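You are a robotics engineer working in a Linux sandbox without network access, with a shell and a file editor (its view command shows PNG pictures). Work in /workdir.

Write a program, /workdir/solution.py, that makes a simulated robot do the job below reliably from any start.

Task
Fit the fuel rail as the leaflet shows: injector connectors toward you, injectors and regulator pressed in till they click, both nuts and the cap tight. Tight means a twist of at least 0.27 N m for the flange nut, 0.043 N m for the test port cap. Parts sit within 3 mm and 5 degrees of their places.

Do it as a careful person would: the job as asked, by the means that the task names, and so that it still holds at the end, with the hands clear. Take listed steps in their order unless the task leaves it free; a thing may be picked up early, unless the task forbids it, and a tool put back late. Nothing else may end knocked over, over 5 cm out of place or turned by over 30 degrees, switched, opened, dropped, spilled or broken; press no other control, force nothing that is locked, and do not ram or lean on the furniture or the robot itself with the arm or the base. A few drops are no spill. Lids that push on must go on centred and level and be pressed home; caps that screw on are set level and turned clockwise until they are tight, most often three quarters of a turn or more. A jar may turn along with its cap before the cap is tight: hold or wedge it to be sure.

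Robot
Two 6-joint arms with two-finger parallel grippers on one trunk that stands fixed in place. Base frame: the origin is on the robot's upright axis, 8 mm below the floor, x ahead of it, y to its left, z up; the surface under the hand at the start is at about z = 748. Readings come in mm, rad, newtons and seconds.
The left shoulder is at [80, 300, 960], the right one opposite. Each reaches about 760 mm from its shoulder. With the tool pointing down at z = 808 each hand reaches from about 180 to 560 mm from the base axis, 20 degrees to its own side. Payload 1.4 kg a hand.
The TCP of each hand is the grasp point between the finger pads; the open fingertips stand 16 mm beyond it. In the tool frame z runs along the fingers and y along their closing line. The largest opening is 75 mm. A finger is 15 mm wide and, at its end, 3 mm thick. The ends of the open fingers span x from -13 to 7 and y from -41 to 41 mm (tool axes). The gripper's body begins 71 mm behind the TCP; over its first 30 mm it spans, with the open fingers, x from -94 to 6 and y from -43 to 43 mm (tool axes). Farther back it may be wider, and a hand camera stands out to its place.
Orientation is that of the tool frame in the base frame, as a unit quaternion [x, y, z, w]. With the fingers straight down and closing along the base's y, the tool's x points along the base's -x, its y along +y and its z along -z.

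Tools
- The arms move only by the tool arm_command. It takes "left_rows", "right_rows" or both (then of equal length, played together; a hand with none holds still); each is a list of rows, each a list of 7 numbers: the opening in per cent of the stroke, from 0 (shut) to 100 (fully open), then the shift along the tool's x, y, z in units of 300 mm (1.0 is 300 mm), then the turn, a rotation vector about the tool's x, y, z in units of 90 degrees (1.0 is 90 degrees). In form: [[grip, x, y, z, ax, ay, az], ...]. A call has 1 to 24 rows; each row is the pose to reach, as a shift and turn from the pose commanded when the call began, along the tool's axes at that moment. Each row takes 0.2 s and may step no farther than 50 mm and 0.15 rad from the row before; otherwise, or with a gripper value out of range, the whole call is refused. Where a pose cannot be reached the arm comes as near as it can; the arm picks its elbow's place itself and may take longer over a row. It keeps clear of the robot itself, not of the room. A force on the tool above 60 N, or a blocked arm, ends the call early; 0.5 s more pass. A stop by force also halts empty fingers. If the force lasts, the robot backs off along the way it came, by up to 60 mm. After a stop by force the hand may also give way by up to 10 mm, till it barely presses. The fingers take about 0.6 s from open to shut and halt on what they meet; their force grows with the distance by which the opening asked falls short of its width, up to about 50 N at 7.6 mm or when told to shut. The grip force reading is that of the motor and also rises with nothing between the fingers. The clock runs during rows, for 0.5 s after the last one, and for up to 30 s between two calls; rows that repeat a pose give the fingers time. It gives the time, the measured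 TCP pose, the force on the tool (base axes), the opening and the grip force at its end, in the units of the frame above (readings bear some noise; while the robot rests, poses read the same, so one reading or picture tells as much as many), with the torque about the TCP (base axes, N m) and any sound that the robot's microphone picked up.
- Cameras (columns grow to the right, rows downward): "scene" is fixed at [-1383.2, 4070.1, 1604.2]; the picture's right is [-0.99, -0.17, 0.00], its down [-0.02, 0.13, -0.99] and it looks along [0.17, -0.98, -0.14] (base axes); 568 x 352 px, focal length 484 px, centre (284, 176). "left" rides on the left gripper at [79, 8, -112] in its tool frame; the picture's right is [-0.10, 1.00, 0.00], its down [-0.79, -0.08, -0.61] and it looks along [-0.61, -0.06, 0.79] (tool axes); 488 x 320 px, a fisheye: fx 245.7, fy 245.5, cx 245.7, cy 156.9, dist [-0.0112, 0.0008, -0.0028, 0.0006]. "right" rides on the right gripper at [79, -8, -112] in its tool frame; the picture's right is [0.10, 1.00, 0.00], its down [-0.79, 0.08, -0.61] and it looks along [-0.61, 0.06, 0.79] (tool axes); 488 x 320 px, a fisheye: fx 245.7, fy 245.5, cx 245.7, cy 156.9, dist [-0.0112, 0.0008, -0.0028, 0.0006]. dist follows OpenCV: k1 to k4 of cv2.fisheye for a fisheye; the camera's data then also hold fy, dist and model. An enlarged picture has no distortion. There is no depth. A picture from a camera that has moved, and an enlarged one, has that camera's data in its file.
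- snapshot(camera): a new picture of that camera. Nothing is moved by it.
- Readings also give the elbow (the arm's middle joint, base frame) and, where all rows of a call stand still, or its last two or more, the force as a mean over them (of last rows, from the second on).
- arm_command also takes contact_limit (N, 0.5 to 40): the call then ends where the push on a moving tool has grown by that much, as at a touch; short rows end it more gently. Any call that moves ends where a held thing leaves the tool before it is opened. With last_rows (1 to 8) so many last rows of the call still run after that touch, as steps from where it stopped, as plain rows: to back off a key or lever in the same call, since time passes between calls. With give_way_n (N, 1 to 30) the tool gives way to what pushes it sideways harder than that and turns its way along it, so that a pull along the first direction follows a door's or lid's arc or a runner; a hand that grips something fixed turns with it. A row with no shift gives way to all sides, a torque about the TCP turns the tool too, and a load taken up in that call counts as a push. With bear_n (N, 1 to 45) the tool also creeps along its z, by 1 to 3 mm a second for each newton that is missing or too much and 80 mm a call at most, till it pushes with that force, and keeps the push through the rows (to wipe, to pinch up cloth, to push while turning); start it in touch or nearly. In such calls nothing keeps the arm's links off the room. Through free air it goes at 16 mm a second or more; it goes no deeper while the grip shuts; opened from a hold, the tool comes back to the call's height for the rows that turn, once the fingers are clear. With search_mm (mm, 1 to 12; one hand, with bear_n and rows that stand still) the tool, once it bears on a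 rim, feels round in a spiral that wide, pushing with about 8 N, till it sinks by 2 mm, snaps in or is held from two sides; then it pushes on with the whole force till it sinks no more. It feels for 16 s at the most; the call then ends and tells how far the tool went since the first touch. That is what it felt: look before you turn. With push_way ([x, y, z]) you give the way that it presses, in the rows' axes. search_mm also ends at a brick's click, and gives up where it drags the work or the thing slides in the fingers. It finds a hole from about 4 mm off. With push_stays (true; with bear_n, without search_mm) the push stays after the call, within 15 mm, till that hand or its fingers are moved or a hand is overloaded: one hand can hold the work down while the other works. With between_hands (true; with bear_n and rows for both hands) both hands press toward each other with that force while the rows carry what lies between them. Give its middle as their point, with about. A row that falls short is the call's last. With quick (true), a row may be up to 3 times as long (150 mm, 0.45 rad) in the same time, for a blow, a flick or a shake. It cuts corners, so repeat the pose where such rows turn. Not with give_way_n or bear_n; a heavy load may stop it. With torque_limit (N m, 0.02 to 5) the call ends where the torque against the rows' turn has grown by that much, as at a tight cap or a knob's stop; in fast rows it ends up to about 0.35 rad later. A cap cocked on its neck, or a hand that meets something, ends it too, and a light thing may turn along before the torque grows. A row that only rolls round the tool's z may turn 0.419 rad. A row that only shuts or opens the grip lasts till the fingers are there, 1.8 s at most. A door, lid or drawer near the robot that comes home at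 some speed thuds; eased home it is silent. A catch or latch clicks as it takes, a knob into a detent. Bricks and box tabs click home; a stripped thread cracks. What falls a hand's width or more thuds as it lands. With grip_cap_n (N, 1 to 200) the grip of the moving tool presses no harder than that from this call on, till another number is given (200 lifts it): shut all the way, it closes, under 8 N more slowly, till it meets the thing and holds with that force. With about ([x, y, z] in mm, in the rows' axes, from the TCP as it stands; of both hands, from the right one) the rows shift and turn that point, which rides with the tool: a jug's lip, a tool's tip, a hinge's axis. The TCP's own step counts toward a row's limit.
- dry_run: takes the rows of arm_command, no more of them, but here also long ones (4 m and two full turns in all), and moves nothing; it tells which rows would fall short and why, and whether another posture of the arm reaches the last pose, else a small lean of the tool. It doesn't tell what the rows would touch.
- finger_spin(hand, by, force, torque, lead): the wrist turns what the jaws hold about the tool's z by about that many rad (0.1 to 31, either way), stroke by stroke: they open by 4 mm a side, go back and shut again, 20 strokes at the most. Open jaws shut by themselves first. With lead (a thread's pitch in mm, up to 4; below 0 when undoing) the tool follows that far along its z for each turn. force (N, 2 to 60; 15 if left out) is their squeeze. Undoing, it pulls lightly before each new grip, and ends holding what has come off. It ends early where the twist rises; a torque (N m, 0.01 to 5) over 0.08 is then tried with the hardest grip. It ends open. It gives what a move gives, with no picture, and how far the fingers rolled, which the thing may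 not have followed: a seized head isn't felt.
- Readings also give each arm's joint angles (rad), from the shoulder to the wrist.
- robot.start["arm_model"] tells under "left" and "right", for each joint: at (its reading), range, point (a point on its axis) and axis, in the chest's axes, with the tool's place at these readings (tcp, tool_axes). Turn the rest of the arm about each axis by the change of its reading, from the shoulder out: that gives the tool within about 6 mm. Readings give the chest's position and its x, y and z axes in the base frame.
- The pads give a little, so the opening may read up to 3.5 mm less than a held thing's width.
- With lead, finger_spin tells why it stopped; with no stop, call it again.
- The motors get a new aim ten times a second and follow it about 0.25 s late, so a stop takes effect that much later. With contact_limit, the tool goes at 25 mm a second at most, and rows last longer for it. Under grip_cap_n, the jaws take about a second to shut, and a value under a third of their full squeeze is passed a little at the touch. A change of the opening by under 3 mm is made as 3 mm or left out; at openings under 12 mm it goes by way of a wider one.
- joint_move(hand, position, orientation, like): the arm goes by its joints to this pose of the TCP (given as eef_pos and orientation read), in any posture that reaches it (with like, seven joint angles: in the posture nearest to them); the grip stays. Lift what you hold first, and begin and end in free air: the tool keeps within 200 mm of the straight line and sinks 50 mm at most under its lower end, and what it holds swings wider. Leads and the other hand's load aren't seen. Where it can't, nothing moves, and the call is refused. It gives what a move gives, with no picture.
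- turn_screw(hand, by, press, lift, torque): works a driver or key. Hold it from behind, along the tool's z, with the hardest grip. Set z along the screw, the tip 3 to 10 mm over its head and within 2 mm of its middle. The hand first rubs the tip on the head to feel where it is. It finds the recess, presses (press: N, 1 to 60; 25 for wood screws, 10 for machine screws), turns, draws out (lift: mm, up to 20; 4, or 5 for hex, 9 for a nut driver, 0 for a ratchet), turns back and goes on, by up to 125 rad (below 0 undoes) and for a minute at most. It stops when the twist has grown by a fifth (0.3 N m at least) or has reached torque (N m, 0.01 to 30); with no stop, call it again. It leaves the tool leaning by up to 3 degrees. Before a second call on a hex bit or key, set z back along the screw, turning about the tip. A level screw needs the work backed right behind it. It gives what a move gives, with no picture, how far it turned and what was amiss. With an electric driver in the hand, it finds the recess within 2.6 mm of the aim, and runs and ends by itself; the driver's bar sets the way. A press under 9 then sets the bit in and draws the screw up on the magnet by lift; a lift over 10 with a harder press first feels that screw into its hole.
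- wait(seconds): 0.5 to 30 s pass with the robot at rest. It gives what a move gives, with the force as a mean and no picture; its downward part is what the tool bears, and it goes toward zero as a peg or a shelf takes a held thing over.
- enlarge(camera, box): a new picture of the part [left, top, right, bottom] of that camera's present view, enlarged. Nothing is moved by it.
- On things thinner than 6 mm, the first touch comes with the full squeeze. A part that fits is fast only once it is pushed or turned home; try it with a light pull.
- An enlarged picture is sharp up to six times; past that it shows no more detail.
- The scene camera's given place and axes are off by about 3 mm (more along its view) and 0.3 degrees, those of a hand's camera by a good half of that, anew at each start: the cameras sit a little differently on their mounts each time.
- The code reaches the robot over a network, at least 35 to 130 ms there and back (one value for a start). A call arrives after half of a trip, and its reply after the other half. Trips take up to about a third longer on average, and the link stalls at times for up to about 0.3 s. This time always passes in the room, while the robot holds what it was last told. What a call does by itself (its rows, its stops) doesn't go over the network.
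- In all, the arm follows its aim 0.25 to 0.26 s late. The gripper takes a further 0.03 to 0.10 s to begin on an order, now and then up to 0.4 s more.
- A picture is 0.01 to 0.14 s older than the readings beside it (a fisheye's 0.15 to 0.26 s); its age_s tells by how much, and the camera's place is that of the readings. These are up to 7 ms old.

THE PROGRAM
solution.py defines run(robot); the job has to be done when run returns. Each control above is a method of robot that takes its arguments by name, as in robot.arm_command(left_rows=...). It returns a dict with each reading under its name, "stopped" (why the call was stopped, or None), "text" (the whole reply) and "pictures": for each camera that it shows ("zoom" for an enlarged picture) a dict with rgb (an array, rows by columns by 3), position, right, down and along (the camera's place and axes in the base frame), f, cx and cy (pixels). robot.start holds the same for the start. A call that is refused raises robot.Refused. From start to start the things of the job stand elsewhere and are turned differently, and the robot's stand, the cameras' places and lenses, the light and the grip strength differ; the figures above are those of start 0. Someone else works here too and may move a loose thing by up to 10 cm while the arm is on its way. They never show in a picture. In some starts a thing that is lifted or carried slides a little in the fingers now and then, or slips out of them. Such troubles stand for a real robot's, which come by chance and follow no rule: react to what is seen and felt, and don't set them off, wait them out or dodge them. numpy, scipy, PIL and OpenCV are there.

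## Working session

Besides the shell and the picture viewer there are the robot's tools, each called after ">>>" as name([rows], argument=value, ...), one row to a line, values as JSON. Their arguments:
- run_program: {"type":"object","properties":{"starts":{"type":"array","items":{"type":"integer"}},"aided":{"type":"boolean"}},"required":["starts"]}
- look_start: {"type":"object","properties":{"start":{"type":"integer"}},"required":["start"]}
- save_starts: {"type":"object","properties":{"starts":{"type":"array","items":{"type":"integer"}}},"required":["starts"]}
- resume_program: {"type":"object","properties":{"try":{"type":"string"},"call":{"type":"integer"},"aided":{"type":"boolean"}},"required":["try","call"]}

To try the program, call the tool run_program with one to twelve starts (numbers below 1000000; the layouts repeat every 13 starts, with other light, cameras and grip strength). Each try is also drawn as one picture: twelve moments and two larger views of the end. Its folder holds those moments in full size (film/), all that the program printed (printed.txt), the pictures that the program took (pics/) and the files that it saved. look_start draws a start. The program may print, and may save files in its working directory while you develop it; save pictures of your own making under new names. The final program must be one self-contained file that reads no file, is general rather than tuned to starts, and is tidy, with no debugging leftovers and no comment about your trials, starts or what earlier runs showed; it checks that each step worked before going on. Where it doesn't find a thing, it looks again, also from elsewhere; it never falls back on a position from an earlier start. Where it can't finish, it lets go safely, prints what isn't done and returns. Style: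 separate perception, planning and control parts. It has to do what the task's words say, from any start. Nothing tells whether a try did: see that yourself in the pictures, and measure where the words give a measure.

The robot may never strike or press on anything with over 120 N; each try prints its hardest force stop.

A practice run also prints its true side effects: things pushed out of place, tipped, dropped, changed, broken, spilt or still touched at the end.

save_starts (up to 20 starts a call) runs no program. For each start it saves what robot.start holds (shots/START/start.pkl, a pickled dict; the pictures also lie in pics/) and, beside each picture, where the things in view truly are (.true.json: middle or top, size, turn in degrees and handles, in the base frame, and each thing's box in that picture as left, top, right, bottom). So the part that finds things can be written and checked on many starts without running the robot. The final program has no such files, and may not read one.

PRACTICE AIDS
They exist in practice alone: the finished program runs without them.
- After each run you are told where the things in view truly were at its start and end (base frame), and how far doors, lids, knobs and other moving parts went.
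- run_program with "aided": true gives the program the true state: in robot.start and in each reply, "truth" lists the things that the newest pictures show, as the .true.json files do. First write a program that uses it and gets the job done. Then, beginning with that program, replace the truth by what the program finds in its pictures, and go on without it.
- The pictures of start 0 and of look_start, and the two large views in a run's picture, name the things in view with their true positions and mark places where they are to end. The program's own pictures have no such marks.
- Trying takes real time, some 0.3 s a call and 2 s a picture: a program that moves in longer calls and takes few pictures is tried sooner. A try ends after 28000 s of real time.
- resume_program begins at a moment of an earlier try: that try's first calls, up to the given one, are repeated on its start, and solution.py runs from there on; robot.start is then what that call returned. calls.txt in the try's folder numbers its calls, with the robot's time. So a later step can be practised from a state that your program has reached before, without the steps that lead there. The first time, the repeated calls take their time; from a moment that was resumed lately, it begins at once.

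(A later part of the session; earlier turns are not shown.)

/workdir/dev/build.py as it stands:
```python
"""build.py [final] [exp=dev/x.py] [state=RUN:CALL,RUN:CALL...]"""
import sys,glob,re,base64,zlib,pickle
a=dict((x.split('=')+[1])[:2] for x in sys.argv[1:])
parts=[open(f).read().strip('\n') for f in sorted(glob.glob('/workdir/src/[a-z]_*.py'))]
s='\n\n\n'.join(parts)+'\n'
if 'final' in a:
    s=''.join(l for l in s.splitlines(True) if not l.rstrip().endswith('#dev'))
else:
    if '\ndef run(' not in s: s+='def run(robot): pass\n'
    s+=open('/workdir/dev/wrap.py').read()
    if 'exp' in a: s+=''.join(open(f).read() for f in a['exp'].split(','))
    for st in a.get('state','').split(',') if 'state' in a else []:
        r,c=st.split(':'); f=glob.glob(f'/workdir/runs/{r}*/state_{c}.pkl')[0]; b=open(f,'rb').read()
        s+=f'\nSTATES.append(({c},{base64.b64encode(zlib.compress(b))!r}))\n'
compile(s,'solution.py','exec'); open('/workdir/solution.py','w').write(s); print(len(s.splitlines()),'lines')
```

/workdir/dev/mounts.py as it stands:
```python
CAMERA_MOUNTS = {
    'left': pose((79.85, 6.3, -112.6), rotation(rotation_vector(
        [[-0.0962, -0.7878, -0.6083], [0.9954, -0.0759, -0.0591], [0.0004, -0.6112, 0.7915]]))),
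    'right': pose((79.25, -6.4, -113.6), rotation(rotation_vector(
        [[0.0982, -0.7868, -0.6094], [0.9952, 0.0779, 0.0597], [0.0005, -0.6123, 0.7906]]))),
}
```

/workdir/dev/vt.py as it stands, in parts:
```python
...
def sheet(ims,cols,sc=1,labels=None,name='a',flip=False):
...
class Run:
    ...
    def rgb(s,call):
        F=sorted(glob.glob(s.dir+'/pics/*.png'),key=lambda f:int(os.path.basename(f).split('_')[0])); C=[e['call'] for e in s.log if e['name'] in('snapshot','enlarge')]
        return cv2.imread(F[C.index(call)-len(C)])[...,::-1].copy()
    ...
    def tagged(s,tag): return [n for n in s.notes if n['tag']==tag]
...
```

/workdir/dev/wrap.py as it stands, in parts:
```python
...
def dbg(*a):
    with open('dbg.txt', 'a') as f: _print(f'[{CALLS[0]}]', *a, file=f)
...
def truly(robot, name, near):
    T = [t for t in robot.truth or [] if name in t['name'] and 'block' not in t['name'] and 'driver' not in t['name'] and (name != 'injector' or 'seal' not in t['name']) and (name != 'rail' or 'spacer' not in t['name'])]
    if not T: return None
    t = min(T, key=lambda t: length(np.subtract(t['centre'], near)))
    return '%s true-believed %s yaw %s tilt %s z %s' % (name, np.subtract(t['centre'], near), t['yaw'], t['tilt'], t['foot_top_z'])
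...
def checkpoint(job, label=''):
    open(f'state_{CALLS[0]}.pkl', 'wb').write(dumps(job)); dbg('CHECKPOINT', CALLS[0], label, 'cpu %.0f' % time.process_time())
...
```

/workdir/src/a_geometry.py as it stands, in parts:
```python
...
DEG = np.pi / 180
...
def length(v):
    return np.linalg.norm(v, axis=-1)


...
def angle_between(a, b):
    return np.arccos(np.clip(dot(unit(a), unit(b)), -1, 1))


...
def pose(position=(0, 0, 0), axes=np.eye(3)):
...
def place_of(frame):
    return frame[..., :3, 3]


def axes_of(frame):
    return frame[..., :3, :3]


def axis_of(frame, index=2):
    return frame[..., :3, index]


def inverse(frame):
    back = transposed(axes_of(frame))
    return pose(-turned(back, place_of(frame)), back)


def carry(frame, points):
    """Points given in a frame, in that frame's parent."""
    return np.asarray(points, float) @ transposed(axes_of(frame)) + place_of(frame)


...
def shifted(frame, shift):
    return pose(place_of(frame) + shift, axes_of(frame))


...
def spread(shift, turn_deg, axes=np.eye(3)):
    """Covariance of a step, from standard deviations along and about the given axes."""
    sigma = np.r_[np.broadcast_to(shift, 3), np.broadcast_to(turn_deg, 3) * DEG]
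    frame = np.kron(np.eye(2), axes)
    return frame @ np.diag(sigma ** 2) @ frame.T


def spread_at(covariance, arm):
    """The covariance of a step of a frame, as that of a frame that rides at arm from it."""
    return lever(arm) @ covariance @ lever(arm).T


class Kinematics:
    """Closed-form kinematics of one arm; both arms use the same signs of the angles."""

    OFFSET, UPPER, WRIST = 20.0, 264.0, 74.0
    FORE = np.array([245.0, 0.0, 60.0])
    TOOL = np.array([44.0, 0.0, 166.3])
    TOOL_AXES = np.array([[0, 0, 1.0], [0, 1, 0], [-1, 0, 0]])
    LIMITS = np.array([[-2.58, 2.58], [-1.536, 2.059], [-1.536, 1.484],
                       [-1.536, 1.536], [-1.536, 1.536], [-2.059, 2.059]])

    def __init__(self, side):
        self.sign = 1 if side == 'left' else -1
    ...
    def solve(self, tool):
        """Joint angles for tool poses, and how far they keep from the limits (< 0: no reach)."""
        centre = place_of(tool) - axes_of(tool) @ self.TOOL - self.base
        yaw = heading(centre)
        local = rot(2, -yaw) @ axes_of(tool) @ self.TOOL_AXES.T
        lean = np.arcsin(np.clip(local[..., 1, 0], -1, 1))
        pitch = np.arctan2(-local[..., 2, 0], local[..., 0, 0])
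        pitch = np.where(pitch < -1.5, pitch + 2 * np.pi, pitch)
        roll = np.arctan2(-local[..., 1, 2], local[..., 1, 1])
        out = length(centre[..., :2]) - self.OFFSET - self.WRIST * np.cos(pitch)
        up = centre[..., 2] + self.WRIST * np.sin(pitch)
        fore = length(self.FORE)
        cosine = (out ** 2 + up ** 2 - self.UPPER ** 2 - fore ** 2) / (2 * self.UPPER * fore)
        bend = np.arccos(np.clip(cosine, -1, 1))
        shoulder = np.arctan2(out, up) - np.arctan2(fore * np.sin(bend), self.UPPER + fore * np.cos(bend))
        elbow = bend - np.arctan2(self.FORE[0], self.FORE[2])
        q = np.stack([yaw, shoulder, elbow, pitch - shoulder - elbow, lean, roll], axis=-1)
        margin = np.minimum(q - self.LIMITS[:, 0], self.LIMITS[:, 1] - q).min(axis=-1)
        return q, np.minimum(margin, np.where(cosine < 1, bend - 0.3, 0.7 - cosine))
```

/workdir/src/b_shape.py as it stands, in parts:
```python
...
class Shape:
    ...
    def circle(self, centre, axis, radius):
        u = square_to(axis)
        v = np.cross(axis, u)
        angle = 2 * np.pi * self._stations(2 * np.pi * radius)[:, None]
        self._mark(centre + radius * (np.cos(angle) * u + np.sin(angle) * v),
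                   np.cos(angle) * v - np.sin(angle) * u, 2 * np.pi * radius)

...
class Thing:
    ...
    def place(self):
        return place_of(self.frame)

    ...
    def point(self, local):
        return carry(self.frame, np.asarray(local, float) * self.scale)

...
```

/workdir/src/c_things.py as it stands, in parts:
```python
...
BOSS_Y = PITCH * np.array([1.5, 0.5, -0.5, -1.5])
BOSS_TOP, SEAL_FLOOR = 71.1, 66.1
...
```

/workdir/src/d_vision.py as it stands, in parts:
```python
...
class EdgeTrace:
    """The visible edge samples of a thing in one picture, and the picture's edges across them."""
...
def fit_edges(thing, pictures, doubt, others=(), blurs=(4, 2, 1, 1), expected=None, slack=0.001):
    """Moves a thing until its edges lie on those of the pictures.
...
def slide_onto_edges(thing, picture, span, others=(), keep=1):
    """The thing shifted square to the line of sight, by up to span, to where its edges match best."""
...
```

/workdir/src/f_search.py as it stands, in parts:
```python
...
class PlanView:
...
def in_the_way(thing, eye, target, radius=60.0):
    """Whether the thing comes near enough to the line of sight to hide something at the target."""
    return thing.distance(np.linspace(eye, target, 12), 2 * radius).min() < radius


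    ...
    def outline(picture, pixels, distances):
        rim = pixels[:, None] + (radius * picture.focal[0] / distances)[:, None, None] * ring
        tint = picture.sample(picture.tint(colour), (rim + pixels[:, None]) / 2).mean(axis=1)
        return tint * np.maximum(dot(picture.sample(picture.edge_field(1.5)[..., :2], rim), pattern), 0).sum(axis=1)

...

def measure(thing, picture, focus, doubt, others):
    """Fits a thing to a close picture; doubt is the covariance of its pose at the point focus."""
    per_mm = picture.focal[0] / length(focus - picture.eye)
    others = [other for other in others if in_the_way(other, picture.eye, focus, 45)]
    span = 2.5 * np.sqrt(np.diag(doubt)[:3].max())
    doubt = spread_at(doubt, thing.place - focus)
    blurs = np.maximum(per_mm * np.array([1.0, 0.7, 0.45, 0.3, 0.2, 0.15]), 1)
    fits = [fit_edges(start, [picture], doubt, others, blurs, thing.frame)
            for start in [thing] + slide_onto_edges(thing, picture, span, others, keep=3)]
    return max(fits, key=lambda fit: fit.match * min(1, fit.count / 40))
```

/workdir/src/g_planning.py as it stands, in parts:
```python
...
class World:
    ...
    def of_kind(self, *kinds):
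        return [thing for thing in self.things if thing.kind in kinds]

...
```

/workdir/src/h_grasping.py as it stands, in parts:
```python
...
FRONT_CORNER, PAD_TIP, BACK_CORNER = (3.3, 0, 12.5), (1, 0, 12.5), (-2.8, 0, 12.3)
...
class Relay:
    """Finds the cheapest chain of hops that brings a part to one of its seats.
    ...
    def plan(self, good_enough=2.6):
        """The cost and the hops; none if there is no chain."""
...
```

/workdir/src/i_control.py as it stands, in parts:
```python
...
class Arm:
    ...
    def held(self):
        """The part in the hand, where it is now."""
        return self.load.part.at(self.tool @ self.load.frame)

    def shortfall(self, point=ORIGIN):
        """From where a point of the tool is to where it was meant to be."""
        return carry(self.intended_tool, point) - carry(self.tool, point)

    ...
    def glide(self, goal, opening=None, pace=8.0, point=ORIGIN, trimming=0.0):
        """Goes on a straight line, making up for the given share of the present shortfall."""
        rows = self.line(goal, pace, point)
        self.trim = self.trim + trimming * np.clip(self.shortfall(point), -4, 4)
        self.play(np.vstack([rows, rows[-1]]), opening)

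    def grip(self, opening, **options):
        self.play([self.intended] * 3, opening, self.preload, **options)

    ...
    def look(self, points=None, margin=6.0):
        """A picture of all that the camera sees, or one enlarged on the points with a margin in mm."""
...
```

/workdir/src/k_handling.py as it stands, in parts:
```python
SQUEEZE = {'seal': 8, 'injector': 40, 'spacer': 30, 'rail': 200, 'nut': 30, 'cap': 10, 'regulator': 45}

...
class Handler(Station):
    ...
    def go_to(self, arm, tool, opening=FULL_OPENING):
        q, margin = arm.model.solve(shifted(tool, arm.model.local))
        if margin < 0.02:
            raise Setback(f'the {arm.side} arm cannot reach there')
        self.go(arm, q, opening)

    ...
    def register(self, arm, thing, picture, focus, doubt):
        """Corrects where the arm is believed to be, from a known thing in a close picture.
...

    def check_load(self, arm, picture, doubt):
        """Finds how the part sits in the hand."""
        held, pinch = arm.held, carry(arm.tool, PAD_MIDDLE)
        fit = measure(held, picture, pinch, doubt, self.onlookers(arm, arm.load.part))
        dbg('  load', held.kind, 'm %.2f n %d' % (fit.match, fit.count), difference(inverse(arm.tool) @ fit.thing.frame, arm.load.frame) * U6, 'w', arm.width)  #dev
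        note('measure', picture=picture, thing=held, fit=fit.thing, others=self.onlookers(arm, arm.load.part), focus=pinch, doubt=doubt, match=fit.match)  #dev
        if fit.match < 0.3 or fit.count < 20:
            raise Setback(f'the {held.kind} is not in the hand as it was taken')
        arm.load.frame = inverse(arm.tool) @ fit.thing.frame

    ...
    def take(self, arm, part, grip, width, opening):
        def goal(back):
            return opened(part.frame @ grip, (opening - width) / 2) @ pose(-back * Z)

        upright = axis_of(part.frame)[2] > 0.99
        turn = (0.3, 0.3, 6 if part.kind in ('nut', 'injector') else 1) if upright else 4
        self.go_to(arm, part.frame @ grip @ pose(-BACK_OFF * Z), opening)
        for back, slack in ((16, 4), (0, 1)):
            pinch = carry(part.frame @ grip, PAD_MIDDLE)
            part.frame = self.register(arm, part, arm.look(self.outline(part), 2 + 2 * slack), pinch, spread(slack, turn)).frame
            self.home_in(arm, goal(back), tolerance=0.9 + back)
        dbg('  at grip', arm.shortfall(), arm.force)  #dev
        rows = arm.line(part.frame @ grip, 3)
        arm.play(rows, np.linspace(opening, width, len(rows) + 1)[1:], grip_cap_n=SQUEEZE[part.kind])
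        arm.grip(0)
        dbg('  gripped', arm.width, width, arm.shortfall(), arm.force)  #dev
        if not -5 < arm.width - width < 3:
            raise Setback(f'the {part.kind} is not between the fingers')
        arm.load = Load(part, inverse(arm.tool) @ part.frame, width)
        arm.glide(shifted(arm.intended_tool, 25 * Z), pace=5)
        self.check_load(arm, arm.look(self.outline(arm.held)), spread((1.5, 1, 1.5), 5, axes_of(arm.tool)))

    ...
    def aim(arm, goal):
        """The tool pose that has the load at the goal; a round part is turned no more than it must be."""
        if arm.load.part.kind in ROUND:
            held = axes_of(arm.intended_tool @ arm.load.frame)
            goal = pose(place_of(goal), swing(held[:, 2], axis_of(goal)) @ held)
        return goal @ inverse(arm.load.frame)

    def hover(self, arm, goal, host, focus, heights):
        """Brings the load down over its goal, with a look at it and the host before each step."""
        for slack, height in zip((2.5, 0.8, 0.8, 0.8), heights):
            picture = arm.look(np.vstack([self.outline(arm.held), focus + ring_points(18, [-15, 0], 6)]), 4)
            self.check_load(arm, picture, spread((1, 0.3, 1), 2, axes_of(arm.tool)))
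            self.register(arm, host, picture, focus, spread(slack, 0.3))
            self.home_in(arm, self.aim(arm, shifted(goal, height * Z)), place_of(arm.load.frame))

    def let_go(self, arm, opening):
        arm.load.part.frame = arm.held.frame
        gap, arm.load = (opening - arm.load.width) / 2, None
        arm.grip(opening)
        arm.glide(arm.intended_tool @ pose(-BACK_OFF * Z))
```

>>> resume_program(try="025_start22", call=148, aided=true)

```text
start 22: the program ran to its end; ended at 396 s after 13 calls; force stops 0; side effects: fr seal0 is still touched; picture: runs/026_start22/film.png
truly, at the start (base frame, mm): injector seal middle [334.0, 389.0, 765.0], turned -104.0 degrees; injector seal middle [389.0, 375.0, 765.0], turned -104.0 degrees; injector seal middle [444.0, 362.0, 765.0], turned -104.0 degrees; injector seal middle [498.0, 348.0, 765.0], turned -104.0 degrees; fuel rail middle [358.0, 47.0, 757.0], turned -83.0 degrees; rail spacer middle [445.0, -245.0, 766.0], turned -84.0 degrees; rail spacer middle [501.0, -240.0, 766.0], turned -84.0 degrees; green injector middle [291.0, 458.0, 744.0], turned -171.0 degrees; green injector middle [606.0, 213.0, 744.0], turned -24.0 degrees; green injector middle [481.0, 238.0, 745.0], turned 83.0 degrees; green injector middle [353.0, 498.0, 744.0], turned 121.0 degrees; flange nut middle [451.0, -305.0, 758.0], turned -84.0 degrees; flange nut middle [507.0, -300.0, 758.0], turned -84.0 degrees; pressure regulator middle [569.0, -160.0, 752.0], turned -55.0 degrees; test port cap middle [568.0, -293.0, 761.0], turned -84.0 degrees; nut driver middle [464.0, -421.0, 804.0], turned -109.0 degrees
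truly, at the end (base frame, mm): injector seal middle [478.0, -4.0, 833.0], turned 126.0 degrees; injector seal middle [389.0, 375.0, 765.0], turned -104.0 degrees; injector seal middle [444.0, 362.0, 765.0], turned -104.0 degrees; injector seal middle [498.0, 348.0, 765.0], turned -104.0 degrees; fuel rail middle [358.0, 47.0, 757.0], turned -83.0 degrees; rail spacer middle [445.0, -245.0, 766.0], turned -84.0 degrees; rail spacer middle [501.0, -240.0, 766.0], turned -84.0 degrees; green injector middle [291.0, 458.0, 744.0], turned -171.0 degrees; green injector middle [606.0, 213.0, 744.0], turned -24.0 degrees; green injector middle [481.0, 238.0, 745.0], turned 83.0 degrees; green injector middle [353.0, 498.0, 744.0], turned 121.0 degrees; flange nut middle [451.0, -305.0, 758.0], turned -84.0 degrees; flange nut middle [507.0, -300.0, 758.0], turned -84.0 degrees; pressure regulator middle [569.0, -160.0, 752.0], turned -55.0 degrees; test port cap middle [568.0, -293.0, 761.0], turned -84.0 degrees; nut driver middle [464.0, -421.0, 804.0], turned -109.0 degrees
CRASH <run_path>.Setback: the left arm cannot reach there
```

```bash
cd /workdir; ls runs | tail -2; cat runs/026*/dbg.txt
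```

```text
025_start24
026_start22
[148] SEAL 1.7653788770206147 1 left tilt 4.999999999999992
[150]   register seal m 0.77 n 349 [-1.37 -0.91  3.32] [0.01 0.15 0.  ] short [-0.15  0.01 -1.15]
[152]   register seal m 0.75 n 431 [-0.6   0.25 -0.36] [-0.17  0.1   0.01] short [1.36 0.05 2.6 ]
[154]   at grip [0.27 0.24 0.78] [-3.6 -0.9  1.2]
[156]   gripped 16.3 20.872600000000002 [-0.71  0.23  0.75] [2.52 0.3  2.85]
[158]   load seal m 0.53 n 289 [-2.24  0.47  2.1  -7.77 -1.77 -1.8 ] w 16.3
[158] seal true-believed [-0.26 -1.58  0.32] yaw -104.0 tilt 0 z [786.0, 795.0]
[161]   load seal m 0.54 n 288 [-0.39  0.15  0.31 -0.74 -0.78  0.01] w 16.3
[161]   register manifold m 0.72 n 562 [-0.62  0.33  0.3 ] [-0.24  0.72 -0.09] short [-0.37 -0.39 -0.73]
[161] Traceback (most recent call last):
  File "solution.py", line 2404, in run
    if 'experiment' in globals(): experiment(rec, loads(zlib.decompress(base64.b64decode(STATE[1])), rec) if STATE else None)
                                  ~~~~~~~~~~^^^^^^^^^^^^^^^^^^^^^^^^^^^^^^^^^^^^^^^^^^^^^^^^^^^^^^^^^^^^^^^^^^^^^^^^^^^^^^^^^
  File "solution.py", line 2424, in experiment
    S.hover(arm, seat, M, place_of(seat), (10, 6))
    ~~~~~~~^^^^^^^^^^^^^^^^^^^^^^^^^^^^^^^^^^^^^^^
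  File "solution.py", line 2318, in hover
    self.home_in(arm, self.aim(arm, shifted(goal, height * Z)), place_of(arm.load.frame))
    ~~~~~~~~~~~~^^^^^^^^^^^^^^^^^^^^^^^^^^^^^^^^^^^^^^^^^^^^^^^^^^^^^^^^^^^^^^^^^^^^^^^^^
  File "solution.py", line 2276, in home_in
    arm.glide(goal, point=point, trimming=0.5)
    ~~~~~~~~~^^^^^^^^^^^^^^^^^^^^^^^^^^^^^^^^^
  File "solution.py", line 1988, in glide
    rows = self.line(goal, pace, point)
  File "solution.py", line 1984, in line
    return self.rows(nudged(start, steps) @ pose(-point), pace)
           ~~~~~~~~~^^^^^^^^^^^^^^^^^^^^^^^^^^^^^^^^^^^^^^^^^^^
  File "solution.py", line 1977, in rows
    raise Setback(f'the {self.side} arm cannot reach there')
<run_path>.Setback: the left arm cannot reach there

[161] wall 24 cpu 2 calls wall 22
```

```bash
cd /workdir && cat > dev/ms.py <<'E'
"""ms.py RUN cols scale [from to] : overlays of measure notes"""
exec(open('/workdir/dev/vt.py').read())
R=Run(sys.argv[1]); lo,hi=(int(sys.argv[4]),int(sys.argv[5])) if len(sys.argv)>5 else (0,10**9)
sel=[int(x) for x in sys.argv[4].split(',')] if len(sys.argv)==5 else None
ims=[];lab=[];sc=float(sys.argv[3])
for e in R.log:
    c=e['call']
    if e['name'] in('snapshot','enlarge') and lo<=c<=hi and (sel is None or c in sel):
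        im=cv2.resize(R.rgb(c),None,fx=sc,fy=sc,interpolation=cv2.INTER_AREA)
        im=(255*(im/255.)**float(os.environ.get('G',.7))).astype(np.uint8); L=str(c)
        for n in R.tagged('measure'):
            if n['picture'].call==c and not os.environ.get('RAW'):
                L+=' %s %.2f'%(n['fit'].kind[:4],n['match'])
                for u,v in EdgeTrace(n['picture'],n['fit'],n['others'],7/sc).pixels: cv2.circle(im,(int(((u+.5)*sc-.5)*16),int(((v+.5)*sc-.5)*16)),12,(255,0,0) if n['fit'].kind!='manifold' else (0,80,255),-1,cv2.LINE_AA,4)
        ims.append(im); lab.append(L)
sheet(ims,int(sys.argv[2]),1,lab,flip=True)
E
python3 dev/ms.py 026 4 0.85
```

```text
(no output)
```

View /workdir/pics/a.png

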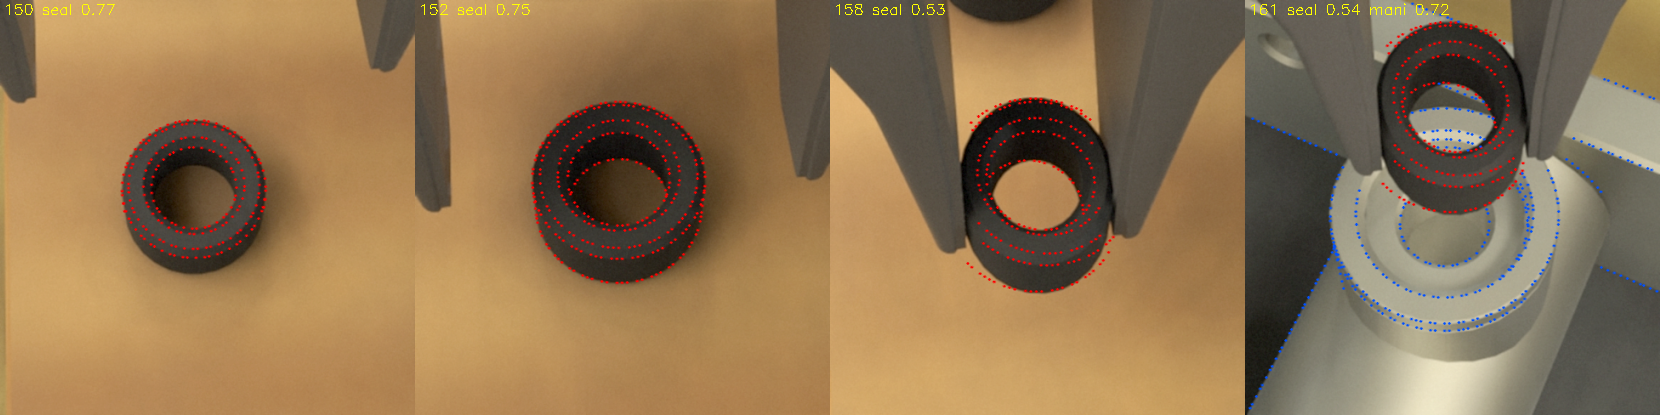

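```bash
cd /workdir && cat > dev/ed.py <<'E'
import re
def sub(f,a,b,n=1):
    f='/workdir/'+f; s=open(f).read(); assert a in s,(f,a); open(f,'w').write(s.replace(a,b,n))
def between(f,a,b,new):
    f='/workdir/'+f; s=open(f).read(); i=s.index(a); j=s.index(b,i+1) if b else len(s); open(f,'w').write(s[:i]+new+s[j:])
E
python3 - <<'E'
exec(open('dev/ed.py').read())
sub('src/a_geometry.py',"np.where(cosine < 1, bend - 0.3, 0.7 - cosine))","(self.STRETCH - np.hypot(out, up)) / 100)")
sub('src/a_geometry.py',"OFFSET, UPPER, WRIST = 20.0, 264.0, 74.0","OFFSET, UPPER, WRIST, STRETCH = 20.0, 264.0, 74.0, 512.0")
between('src/f_search.py','def measure(',None,'''def measure(thing, picture, focus, doubt, others, trust=0.1):
    """Fits a thing to a close picture.

    doubt is the covariance of its pose at the point focus; trust is what the picture counts
    against it, given that the errors of neighbouring edges go together.
    """
    per_mm = picture.focal[0] / length(focus - picture.eye)
    others = [other for other in others if in_the_way(other, picture.eye, focus, 45)]
    span = 2.5 * np.sqrt(np.diag(doubt)[:3].max())
    doubt = spread_at(doubt, thing.place - focus)
    blurs = np.maximum(per_mm * np.array([1.0, 0.7, 0.45, 0.3, 0.2, 0.15]), 1)
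    fits = [fit_edges(start, [picture], doubt * np.sqrt(trust), others, blurs[:4], thing.frame)
            for start in [thing] + slide_onto_edges(thing, picture, span, others, keep=3)]
    fits = [fit_edges(fit.thing, [picture], doubt * trust, others, blurs[3:], thing.frame) for fit in fits]
    return max(fits, key=lambda fit: fit.match * min(1, fit.count / 40))
''')
sub('src/k_handling.py',"'seal': 8,","'seal': 3,")
sub('src/k_handling.py',"def check_load(self, arm, picture, doubt):","def check_load(self, arm, picture, shift, turn_deg):")
sub('src/k_handling.py',"""        fit = measure(held,""","""        doubt = spread((shift, shift / 2, shift), 0.5 if held.kind == 'seal' else turn_deg, axes_of(arm.tool))
        fit = measure(held,""")
sub('src/k_handling.py',"spread((1.5, 1, 1.5), 5, axes_of(arm.tool)))","1.5, 5)")
sub('src/k_handling.py',"spread((1, 0.3, 1), 2, axes_of(arm.tool)))","1, 2)")
E
cat > dev/xc.py <<'E'

def setup(S):
    S.__class__ = Handler; W = S.world; M = W.manifold
    return W, M, {k: a.model for k, a in S.arms.items()}, lambda *p: pose(M.point(p), axes_of(M.frame))
def desc(part,hops):
    o=[]; f=part.frame
    for h in hops:
        a,b=f@h.take_grip,h.goal@h.put_grip; f=h.goal
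        ti=lambda T:'%d/%d'%(angle_between(axis_of(T),-Z)/DEG,np.arcsin(abs(T[2,1]))/DEG)
        o.append(f"{h.side[0].upper()}"+(f"w{h.width/part.scale:.0f}@%d,%d"%tuple(carry(h.take_grip,PAD_TIP)[[0,2]]/part.scale) if part.kind in('injector','regulator') else '')+f"({ti(a)}>{ti(b)})"+('' if h.final else ('up' if h.goal[2,2]>.9 else 'ly')+'%d,%d'%tuple(h.goal[:2,3])))
    return ' '.join(o)
E
cat > dev/x4.py <<'E'

def experiment(robot, S):
    W, M, models, at = setup(S)
    far = lambda f: -min(length((place_of(f) - m.kinematics.base)[:2]) for m in models.values())
    for seat, part in zip(sorted([at(0, y, SEAL_FLOOR + 1.5) for y in BOSS_Y], key=far), sorted(W.of_kind('seal'), key=lambda p: p.place[0])):
        cost, hops = Relay(W, models, part, [seat]).plan(); h = hops[0]; arm = S.arms[h.side]
        dbg('SEAL', cost, desc(part, hops))
        S.take(arm, part, h.take_grip, h.width, h.take_opening)
        h = Relay(W, models, part, [seat], (arm.side, inverse(arm.load.frame), arm.load.width)).plan()[1][0]
        S.go_to(arm, shifted(seat @ h.put_grip, 25 * Z))
        S.hover(arm, seat, M, place_of(seat), (10, 6))
        dbg(truly(robot, 'seal', arm.held.middle))
        arm.glide(S.aim(arm, seat), pace=3)
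        dbg('  down', arm.shortfall(), arm.force)
        S.let_go(arm, h.put_opening)
        p = arm.look(S.outline(part), 10)
        dbg(truly(robot, 'seal', part.at(shifted(seat, -1.5 * Z)).middle))
        part.frame = shifted(seat, -1.5 * Z)
        S.register(arm, M, p, part.place, spread(1, .3)); S.register(arm, part, p, part.place, spread(1, 3))
    arm.grip(arm.asked); checkpoint(S, 'seals')
E
python3 dev/build.py exp=dev/xc.py,dev/x4.py state=025_start22:148,025_start24:126,025_start20:132
```

```text
2453 lines
```

>>> resume_program(try="025_start22", call=148, aided=true)

```text
start 22: the program ran to its end; ended at 541 s after 106 calls; force stops 0; side effects: none; picture: runs/027_start22/film.png
truly, at the start (base frame, mm): injector seal middle [334.0, 389.0, 765.0], turned -104.0 degrees; injector seal middle [389.0, 375.0, 765.0], turned -104.0 degrees; injector seal middle [444.0, 362.0, 765.0], turned -104.0 degrees; injector seal middle [498.0, 348.0, 765.0], turned -104.0 degrees; fuel rail middle [358.0, 47.0, 757.0], turned -83.0 degrees; rail spacer middle [445.0, -245.0, 766.0], turned -84.0 degrees; rail spacer middle [501.0, -240.0, 766.0], turned -84.0 degrees; green injector middle [291.0, 458.0, 744.0], turned -171.0 degrees; green injector middle [606.0, 213.0, 744.0], turned -24.0 degrees; green injector middle [481.0, 238.0, 745.0], turned 83.0 degrees; green injector middle [353.0, 498.0, 744.0], turned 121.0 degrees; flange nut middle [451.0, -305.0, 758.0], turned -84.0 degrees; flange nut middle [507.0, -300.0, 758.0], turned -84.0 degrees; pressure regulator middle [569.0, -160.0, 752.0], turned -55.0 degrees; test port cap middle [568.0, -293.0, 761.0], turned -84.0 degrees; nut driver middle [464.0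, -421.0, 804.0], turned -109.0 degrees
truly, at the end (base frame, mm): injector seal middle [478.0, -5.0, 803.0], turned 126.0 degrees; injector seal middle [485.0, -86.0, 803.0], turned -130.0 degrees; injector seal middle [466.0, 74.0, 805.0], turned -6.0 degrees; injector seal middle [462.0, 152.0, 804.0], turned 6.0 degrees; fuel rail middle [358.0, 47.0, 757.0], turned -83.0 degrees; rail spacer middle [445.0, -245.0, 766.0], turned -84.0 degrees; rail spacer middle [501.0, -240.0, 766.0], turned -84.0 degrees; green injector middle [291.0, 458.0, 744.0], turned -171.0 degrees; green injector middle [606.0, 213.0, 744.0], turned -24.0 degrees; green injector middle [481.0, 238.0, 745.0], turned 83.0 degrees; green injector middle [353.0, 498.0, 744.0], turned 121.0 degrees; flange nut middle [451.0, -305.0, 758.0], turned -84.0 degrees; flange nut middle [507.0, -300.0, 758.0], turned -84.0 degrees; pressure regulator middle [569.0, -160.0, 752.0], turned -55.0 degrees; test port cap middle [568.0, -293.0, 761.0], turned -84.0 degrees; injector block middle [408.0, 336.0, 748.0], turned -104.0 degrees
```

```bash
cd /workdir; cat runs/027*/dbg.txt; python3 dev/ms.py 027 6 0.55
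```

```text
[148] SEAL 1.9949671241330185 L(5/0>4/0)
[150]   register seal m 0.77 n 349 [-1.22 -0.99  3.09] [ 0.    0.03 -0.  ] short [ 0.02  0.18 -1.05]
[152]   register seal m 0.74 n 432 [-0.63 -0.11 -0.11] [-0.04  0.05 -0.  ] short [ 0.45 -0.78  2.17]
[153]   at grip [ 0.36  0.1  -0.38] [-0.5 -0.3  2. ]
[155]   gripped 16.3 20.872600000000002 [ 0.39 -0.03  0.28] [-2.73 -0.81  1.78]
[157]   load seal m 0.50 n 285 [-0.74 -0.19  0.25  0.    0.08 -0.  ] w 16.3
[160]   load seal m 0.52 n 285 [-0.08  0.01  0.18 -0.    0.04 -0.  ] w 16.3
[160]   register manifold m 0.69 n 565 [-1.04  0.6  -0.64] [-0.01  0.01 -0.08] short [ 0.12  0.47 -0.46]
[165]   load seal m 0.54 n 284 [-0.08  0.07  0.18 -0.01  0.06 -0.  ] w 16.3
[165]   register manifold m 0.75 n 367 [-0.76  0.66 -0.2 ] [-0.13 -0.01 -0.04] short [-0.96  0.18  0.72]
[169] seal true-believed [ 2.62 -2.42  3.02] yaw 126.0 tilt 1 z [809.0, 819.0]
[170]   down [ 1.81 -2.2  -0.05] [ 3.5 -2.8  0.4]
[173] seal true-believed [ 0.98 -1.06  0.79] yaw 126.0 tilt 13 z [796.0, 811.0]
[173]   register manifold m 0.67 n 831 [ 0.36 -0.69 -0.83] [ 0.1  -0.78 -0.04] short [ 2.36  0.04 -2.55]
[173]   register seal m 0.47 n 416 [ 0.81 -1.    0.15] [ 3.67 -0.33  0.01] short [ 2.36  0.04 -2.55]
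[173] SEAL 2.0233831038408168 L(34/0>35/0)
[176]   register seal m 0.85 n 279 [-4.28 -0.74  2.56] [-0.03  0.08  0.  ] short [ 0.4   0.73 -0.77]
[178]   register seal m 0.84 n 331 [ 0.27 -0.6   0.58] [-0.02  0.05 -0.01] short [-0.64 -2.35  1.56]
[182]   at grip [-1.06 -0.04 -0.41] [ 2.4  1.4 -0.6]
[184]   gripped 16.5 20.872600000000002 [-0.43 -0.07 -0.57] [ 2.5   1.61 -0.18]
[186]   load seal m 0.54 n 237 [-0.29 -0.68 -0.24  0.02  0.04 -0.02] w 16.5
[189]   load seal m 0.47 n 220 [ 0.07 -0.11 -0.04 -0.01  0.01  0.01] w 16.5
[189]   register manifold m 0.71 n 588 [-1.91  2.14 -0.28] [0.12 0.2  0.03] short [-0.61 -0.39 -0.47]
[194]   load seal m 0.58 n 234 [-0.02 -0.07  0.06  0.01  0.02 -0.01] w 16.5
[194]   register manifold m 0.65 n 544 [ 0.05 -0.27 -0.04] [0.13 0.21 0.01] short [-0.46  0.37  0.56]
[198] seal true-believed [-0.73 -0.7   0.91] yaw -129.0 tilt 1 z [808.0, 818.0]
[199]   down [-0.33  0.66 -2.01] [-4.5  4.5  1.3]
[202] seal true-believed [ 0.   -2.66  0.79] yaw -130.0 tilt 7 z [797.0, 809.0]
[202]   register manifold m 0.63 n 444 [-0.87 -0.23 -0.38] [-0.05  0.25  0.17] short [ 0.23  1.54 -1.51]
[202]   register seal m 0.77 n 310 [-1.22  0.28 -0.95] [ 6.06  3.17 -0.01] short [ 0.23  1.54 -1.51]
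[202] SEAL 1.6391566431150215 L(0/0>0/0)
[205]   register seal m 0.75 n 353 [-1.75 -0.41  2.97] [-0.01  0.03 -0.  ] short [1.01 0.46 0.6 ]
[207]   register seal m 0.75 n 433 [-1.14  0.26 -0.19] [-0.04  0.    0.  ] short [-2.68 -0.16  1.23]
[208]   at grip [-0.6  -0.28 -0.37] [-0.6  0.   1.9]
[210]   gripped 16.8 20.872600000000002 [-0.49 -0.31  0.56] [-1.07 -0.05  1.47]
[212]   load seal m 0.52 n 309 [-0.44 -0.3  -0.12 -0.04 -0.04 -0.  ] w 16.8
[215]   load seal m 0.53 n 307 [-0.03 -0.12  0.11 -0.01 -0.03 -0.  ] w 16.8
[215]   register manifold m 0.82 n 394 [-2.16  0.6   1.27] [ 0.12  0.01 -0.19] short [-0.54  0.53  0.12]
[220]   load seal m 0.55 n 308 [ 0.05  0.02  0.03 -0.03 -0.06  0.  ] w 16.7
[220]   register manifold m 0.78 n 347 [-0.43 -0.4   0.17] [ 0.21 -0.03 -0.04] short [ 1.42 -0.22  1.14]
[224] seal true-believed [ 0.35 -4.    1.5 ] yaw -5.0 tilt 2 z [807.0, 817.0]
[225]   down [ 3.11 -1.56 -5.91] [-4.5  0.2 15.2]
[228] seal true-believed [-3.04 -1.45  2.79] yaw -6.0 tilt 36 z [795.0, 815.0]
[228]   register manifold m 0.64 n 643 [ 0.2   0.51 -1.43] [ 0.18 -0.05 -0.29] short [-7.57  2.76  1.04]
[228]   register seal m 0.35 n 431 [-0.14  0.08  0.24] [-2.04  0.54 -0.  ] short [-7.57  2.76  1.04]
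[228] SEAL 1.6391566431149878 L(0/0>0/0)
[231]   register seal m 0.76 n 353 [-2.57 -1.37  2.38] [ 0.    0.02 -0.  ] short [-1.8  -0.9  -0.26]
[233]   register seal m 0.75 n 433 [-0.04  1.01  0.06] [-0.06 -0.01  0.02] short [3.09 0.57 0.73]
[234]   at grip [ 0.52 -0.55  0.17] [-1.5  1.3  1.1]
[236]   gripped 16.7 20.872600000000002 [-0.35 -0.56  1.52] [-0.56 -0.27  1.48]
[238]   load seal m 0.53 n 307 [-0.4  -0.19  0.22 -0.02 -0.02 -0.  ] w 16.7
[240]   load seal m 0.54 n 304 [-0.05 -0.   -0.03 -0.   -0.07  0.  ] w 16.7
[240]   register manifold m 0.74 n 295 [-2.4   0.45  1.33] [0.01 0.09 0.12] short [ 1.36  0.21 -0.02]
[245]   load seal m 0.54 n 304 [ 0.01 -0.    0.08 -0.01 -0.03  0.  ] w 16.7
[245]   register manifold m 0.67 n 397 [-0.07 -0.56  0.22] [ 0.01 -0.03  0.18] short [0.   0.4  0.14]
[249] seal true-believed [ 1.42 -3.45  1.64] yaw 6.0 tilt 1 z [806.0, 816.0]
[250]   down [ 0.3  -1.12 -0.2 ] [0.3 1.2 2.4]
[253] seal true-believed [ 0.94 -2.85  1.79] yaw 6.0 tilt 1 z [799.0, 809.0]
[253]   register manifold m 0.74 n 533 [ 0.95  1.54 -0.21] [-0.07  0.01 -0.18] short [-0.09 -2.18  1.36]
[253]   register seal m 0.77 n 430 [ 0.47 -0.76 -0.85] [-0.04  0.39  0.  ] short [-0.09 -2.18  1.36]
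[254] CHECKPOINT 254 seals cpu 12
[254] wall 145 cpu 12 calls wall 132
```

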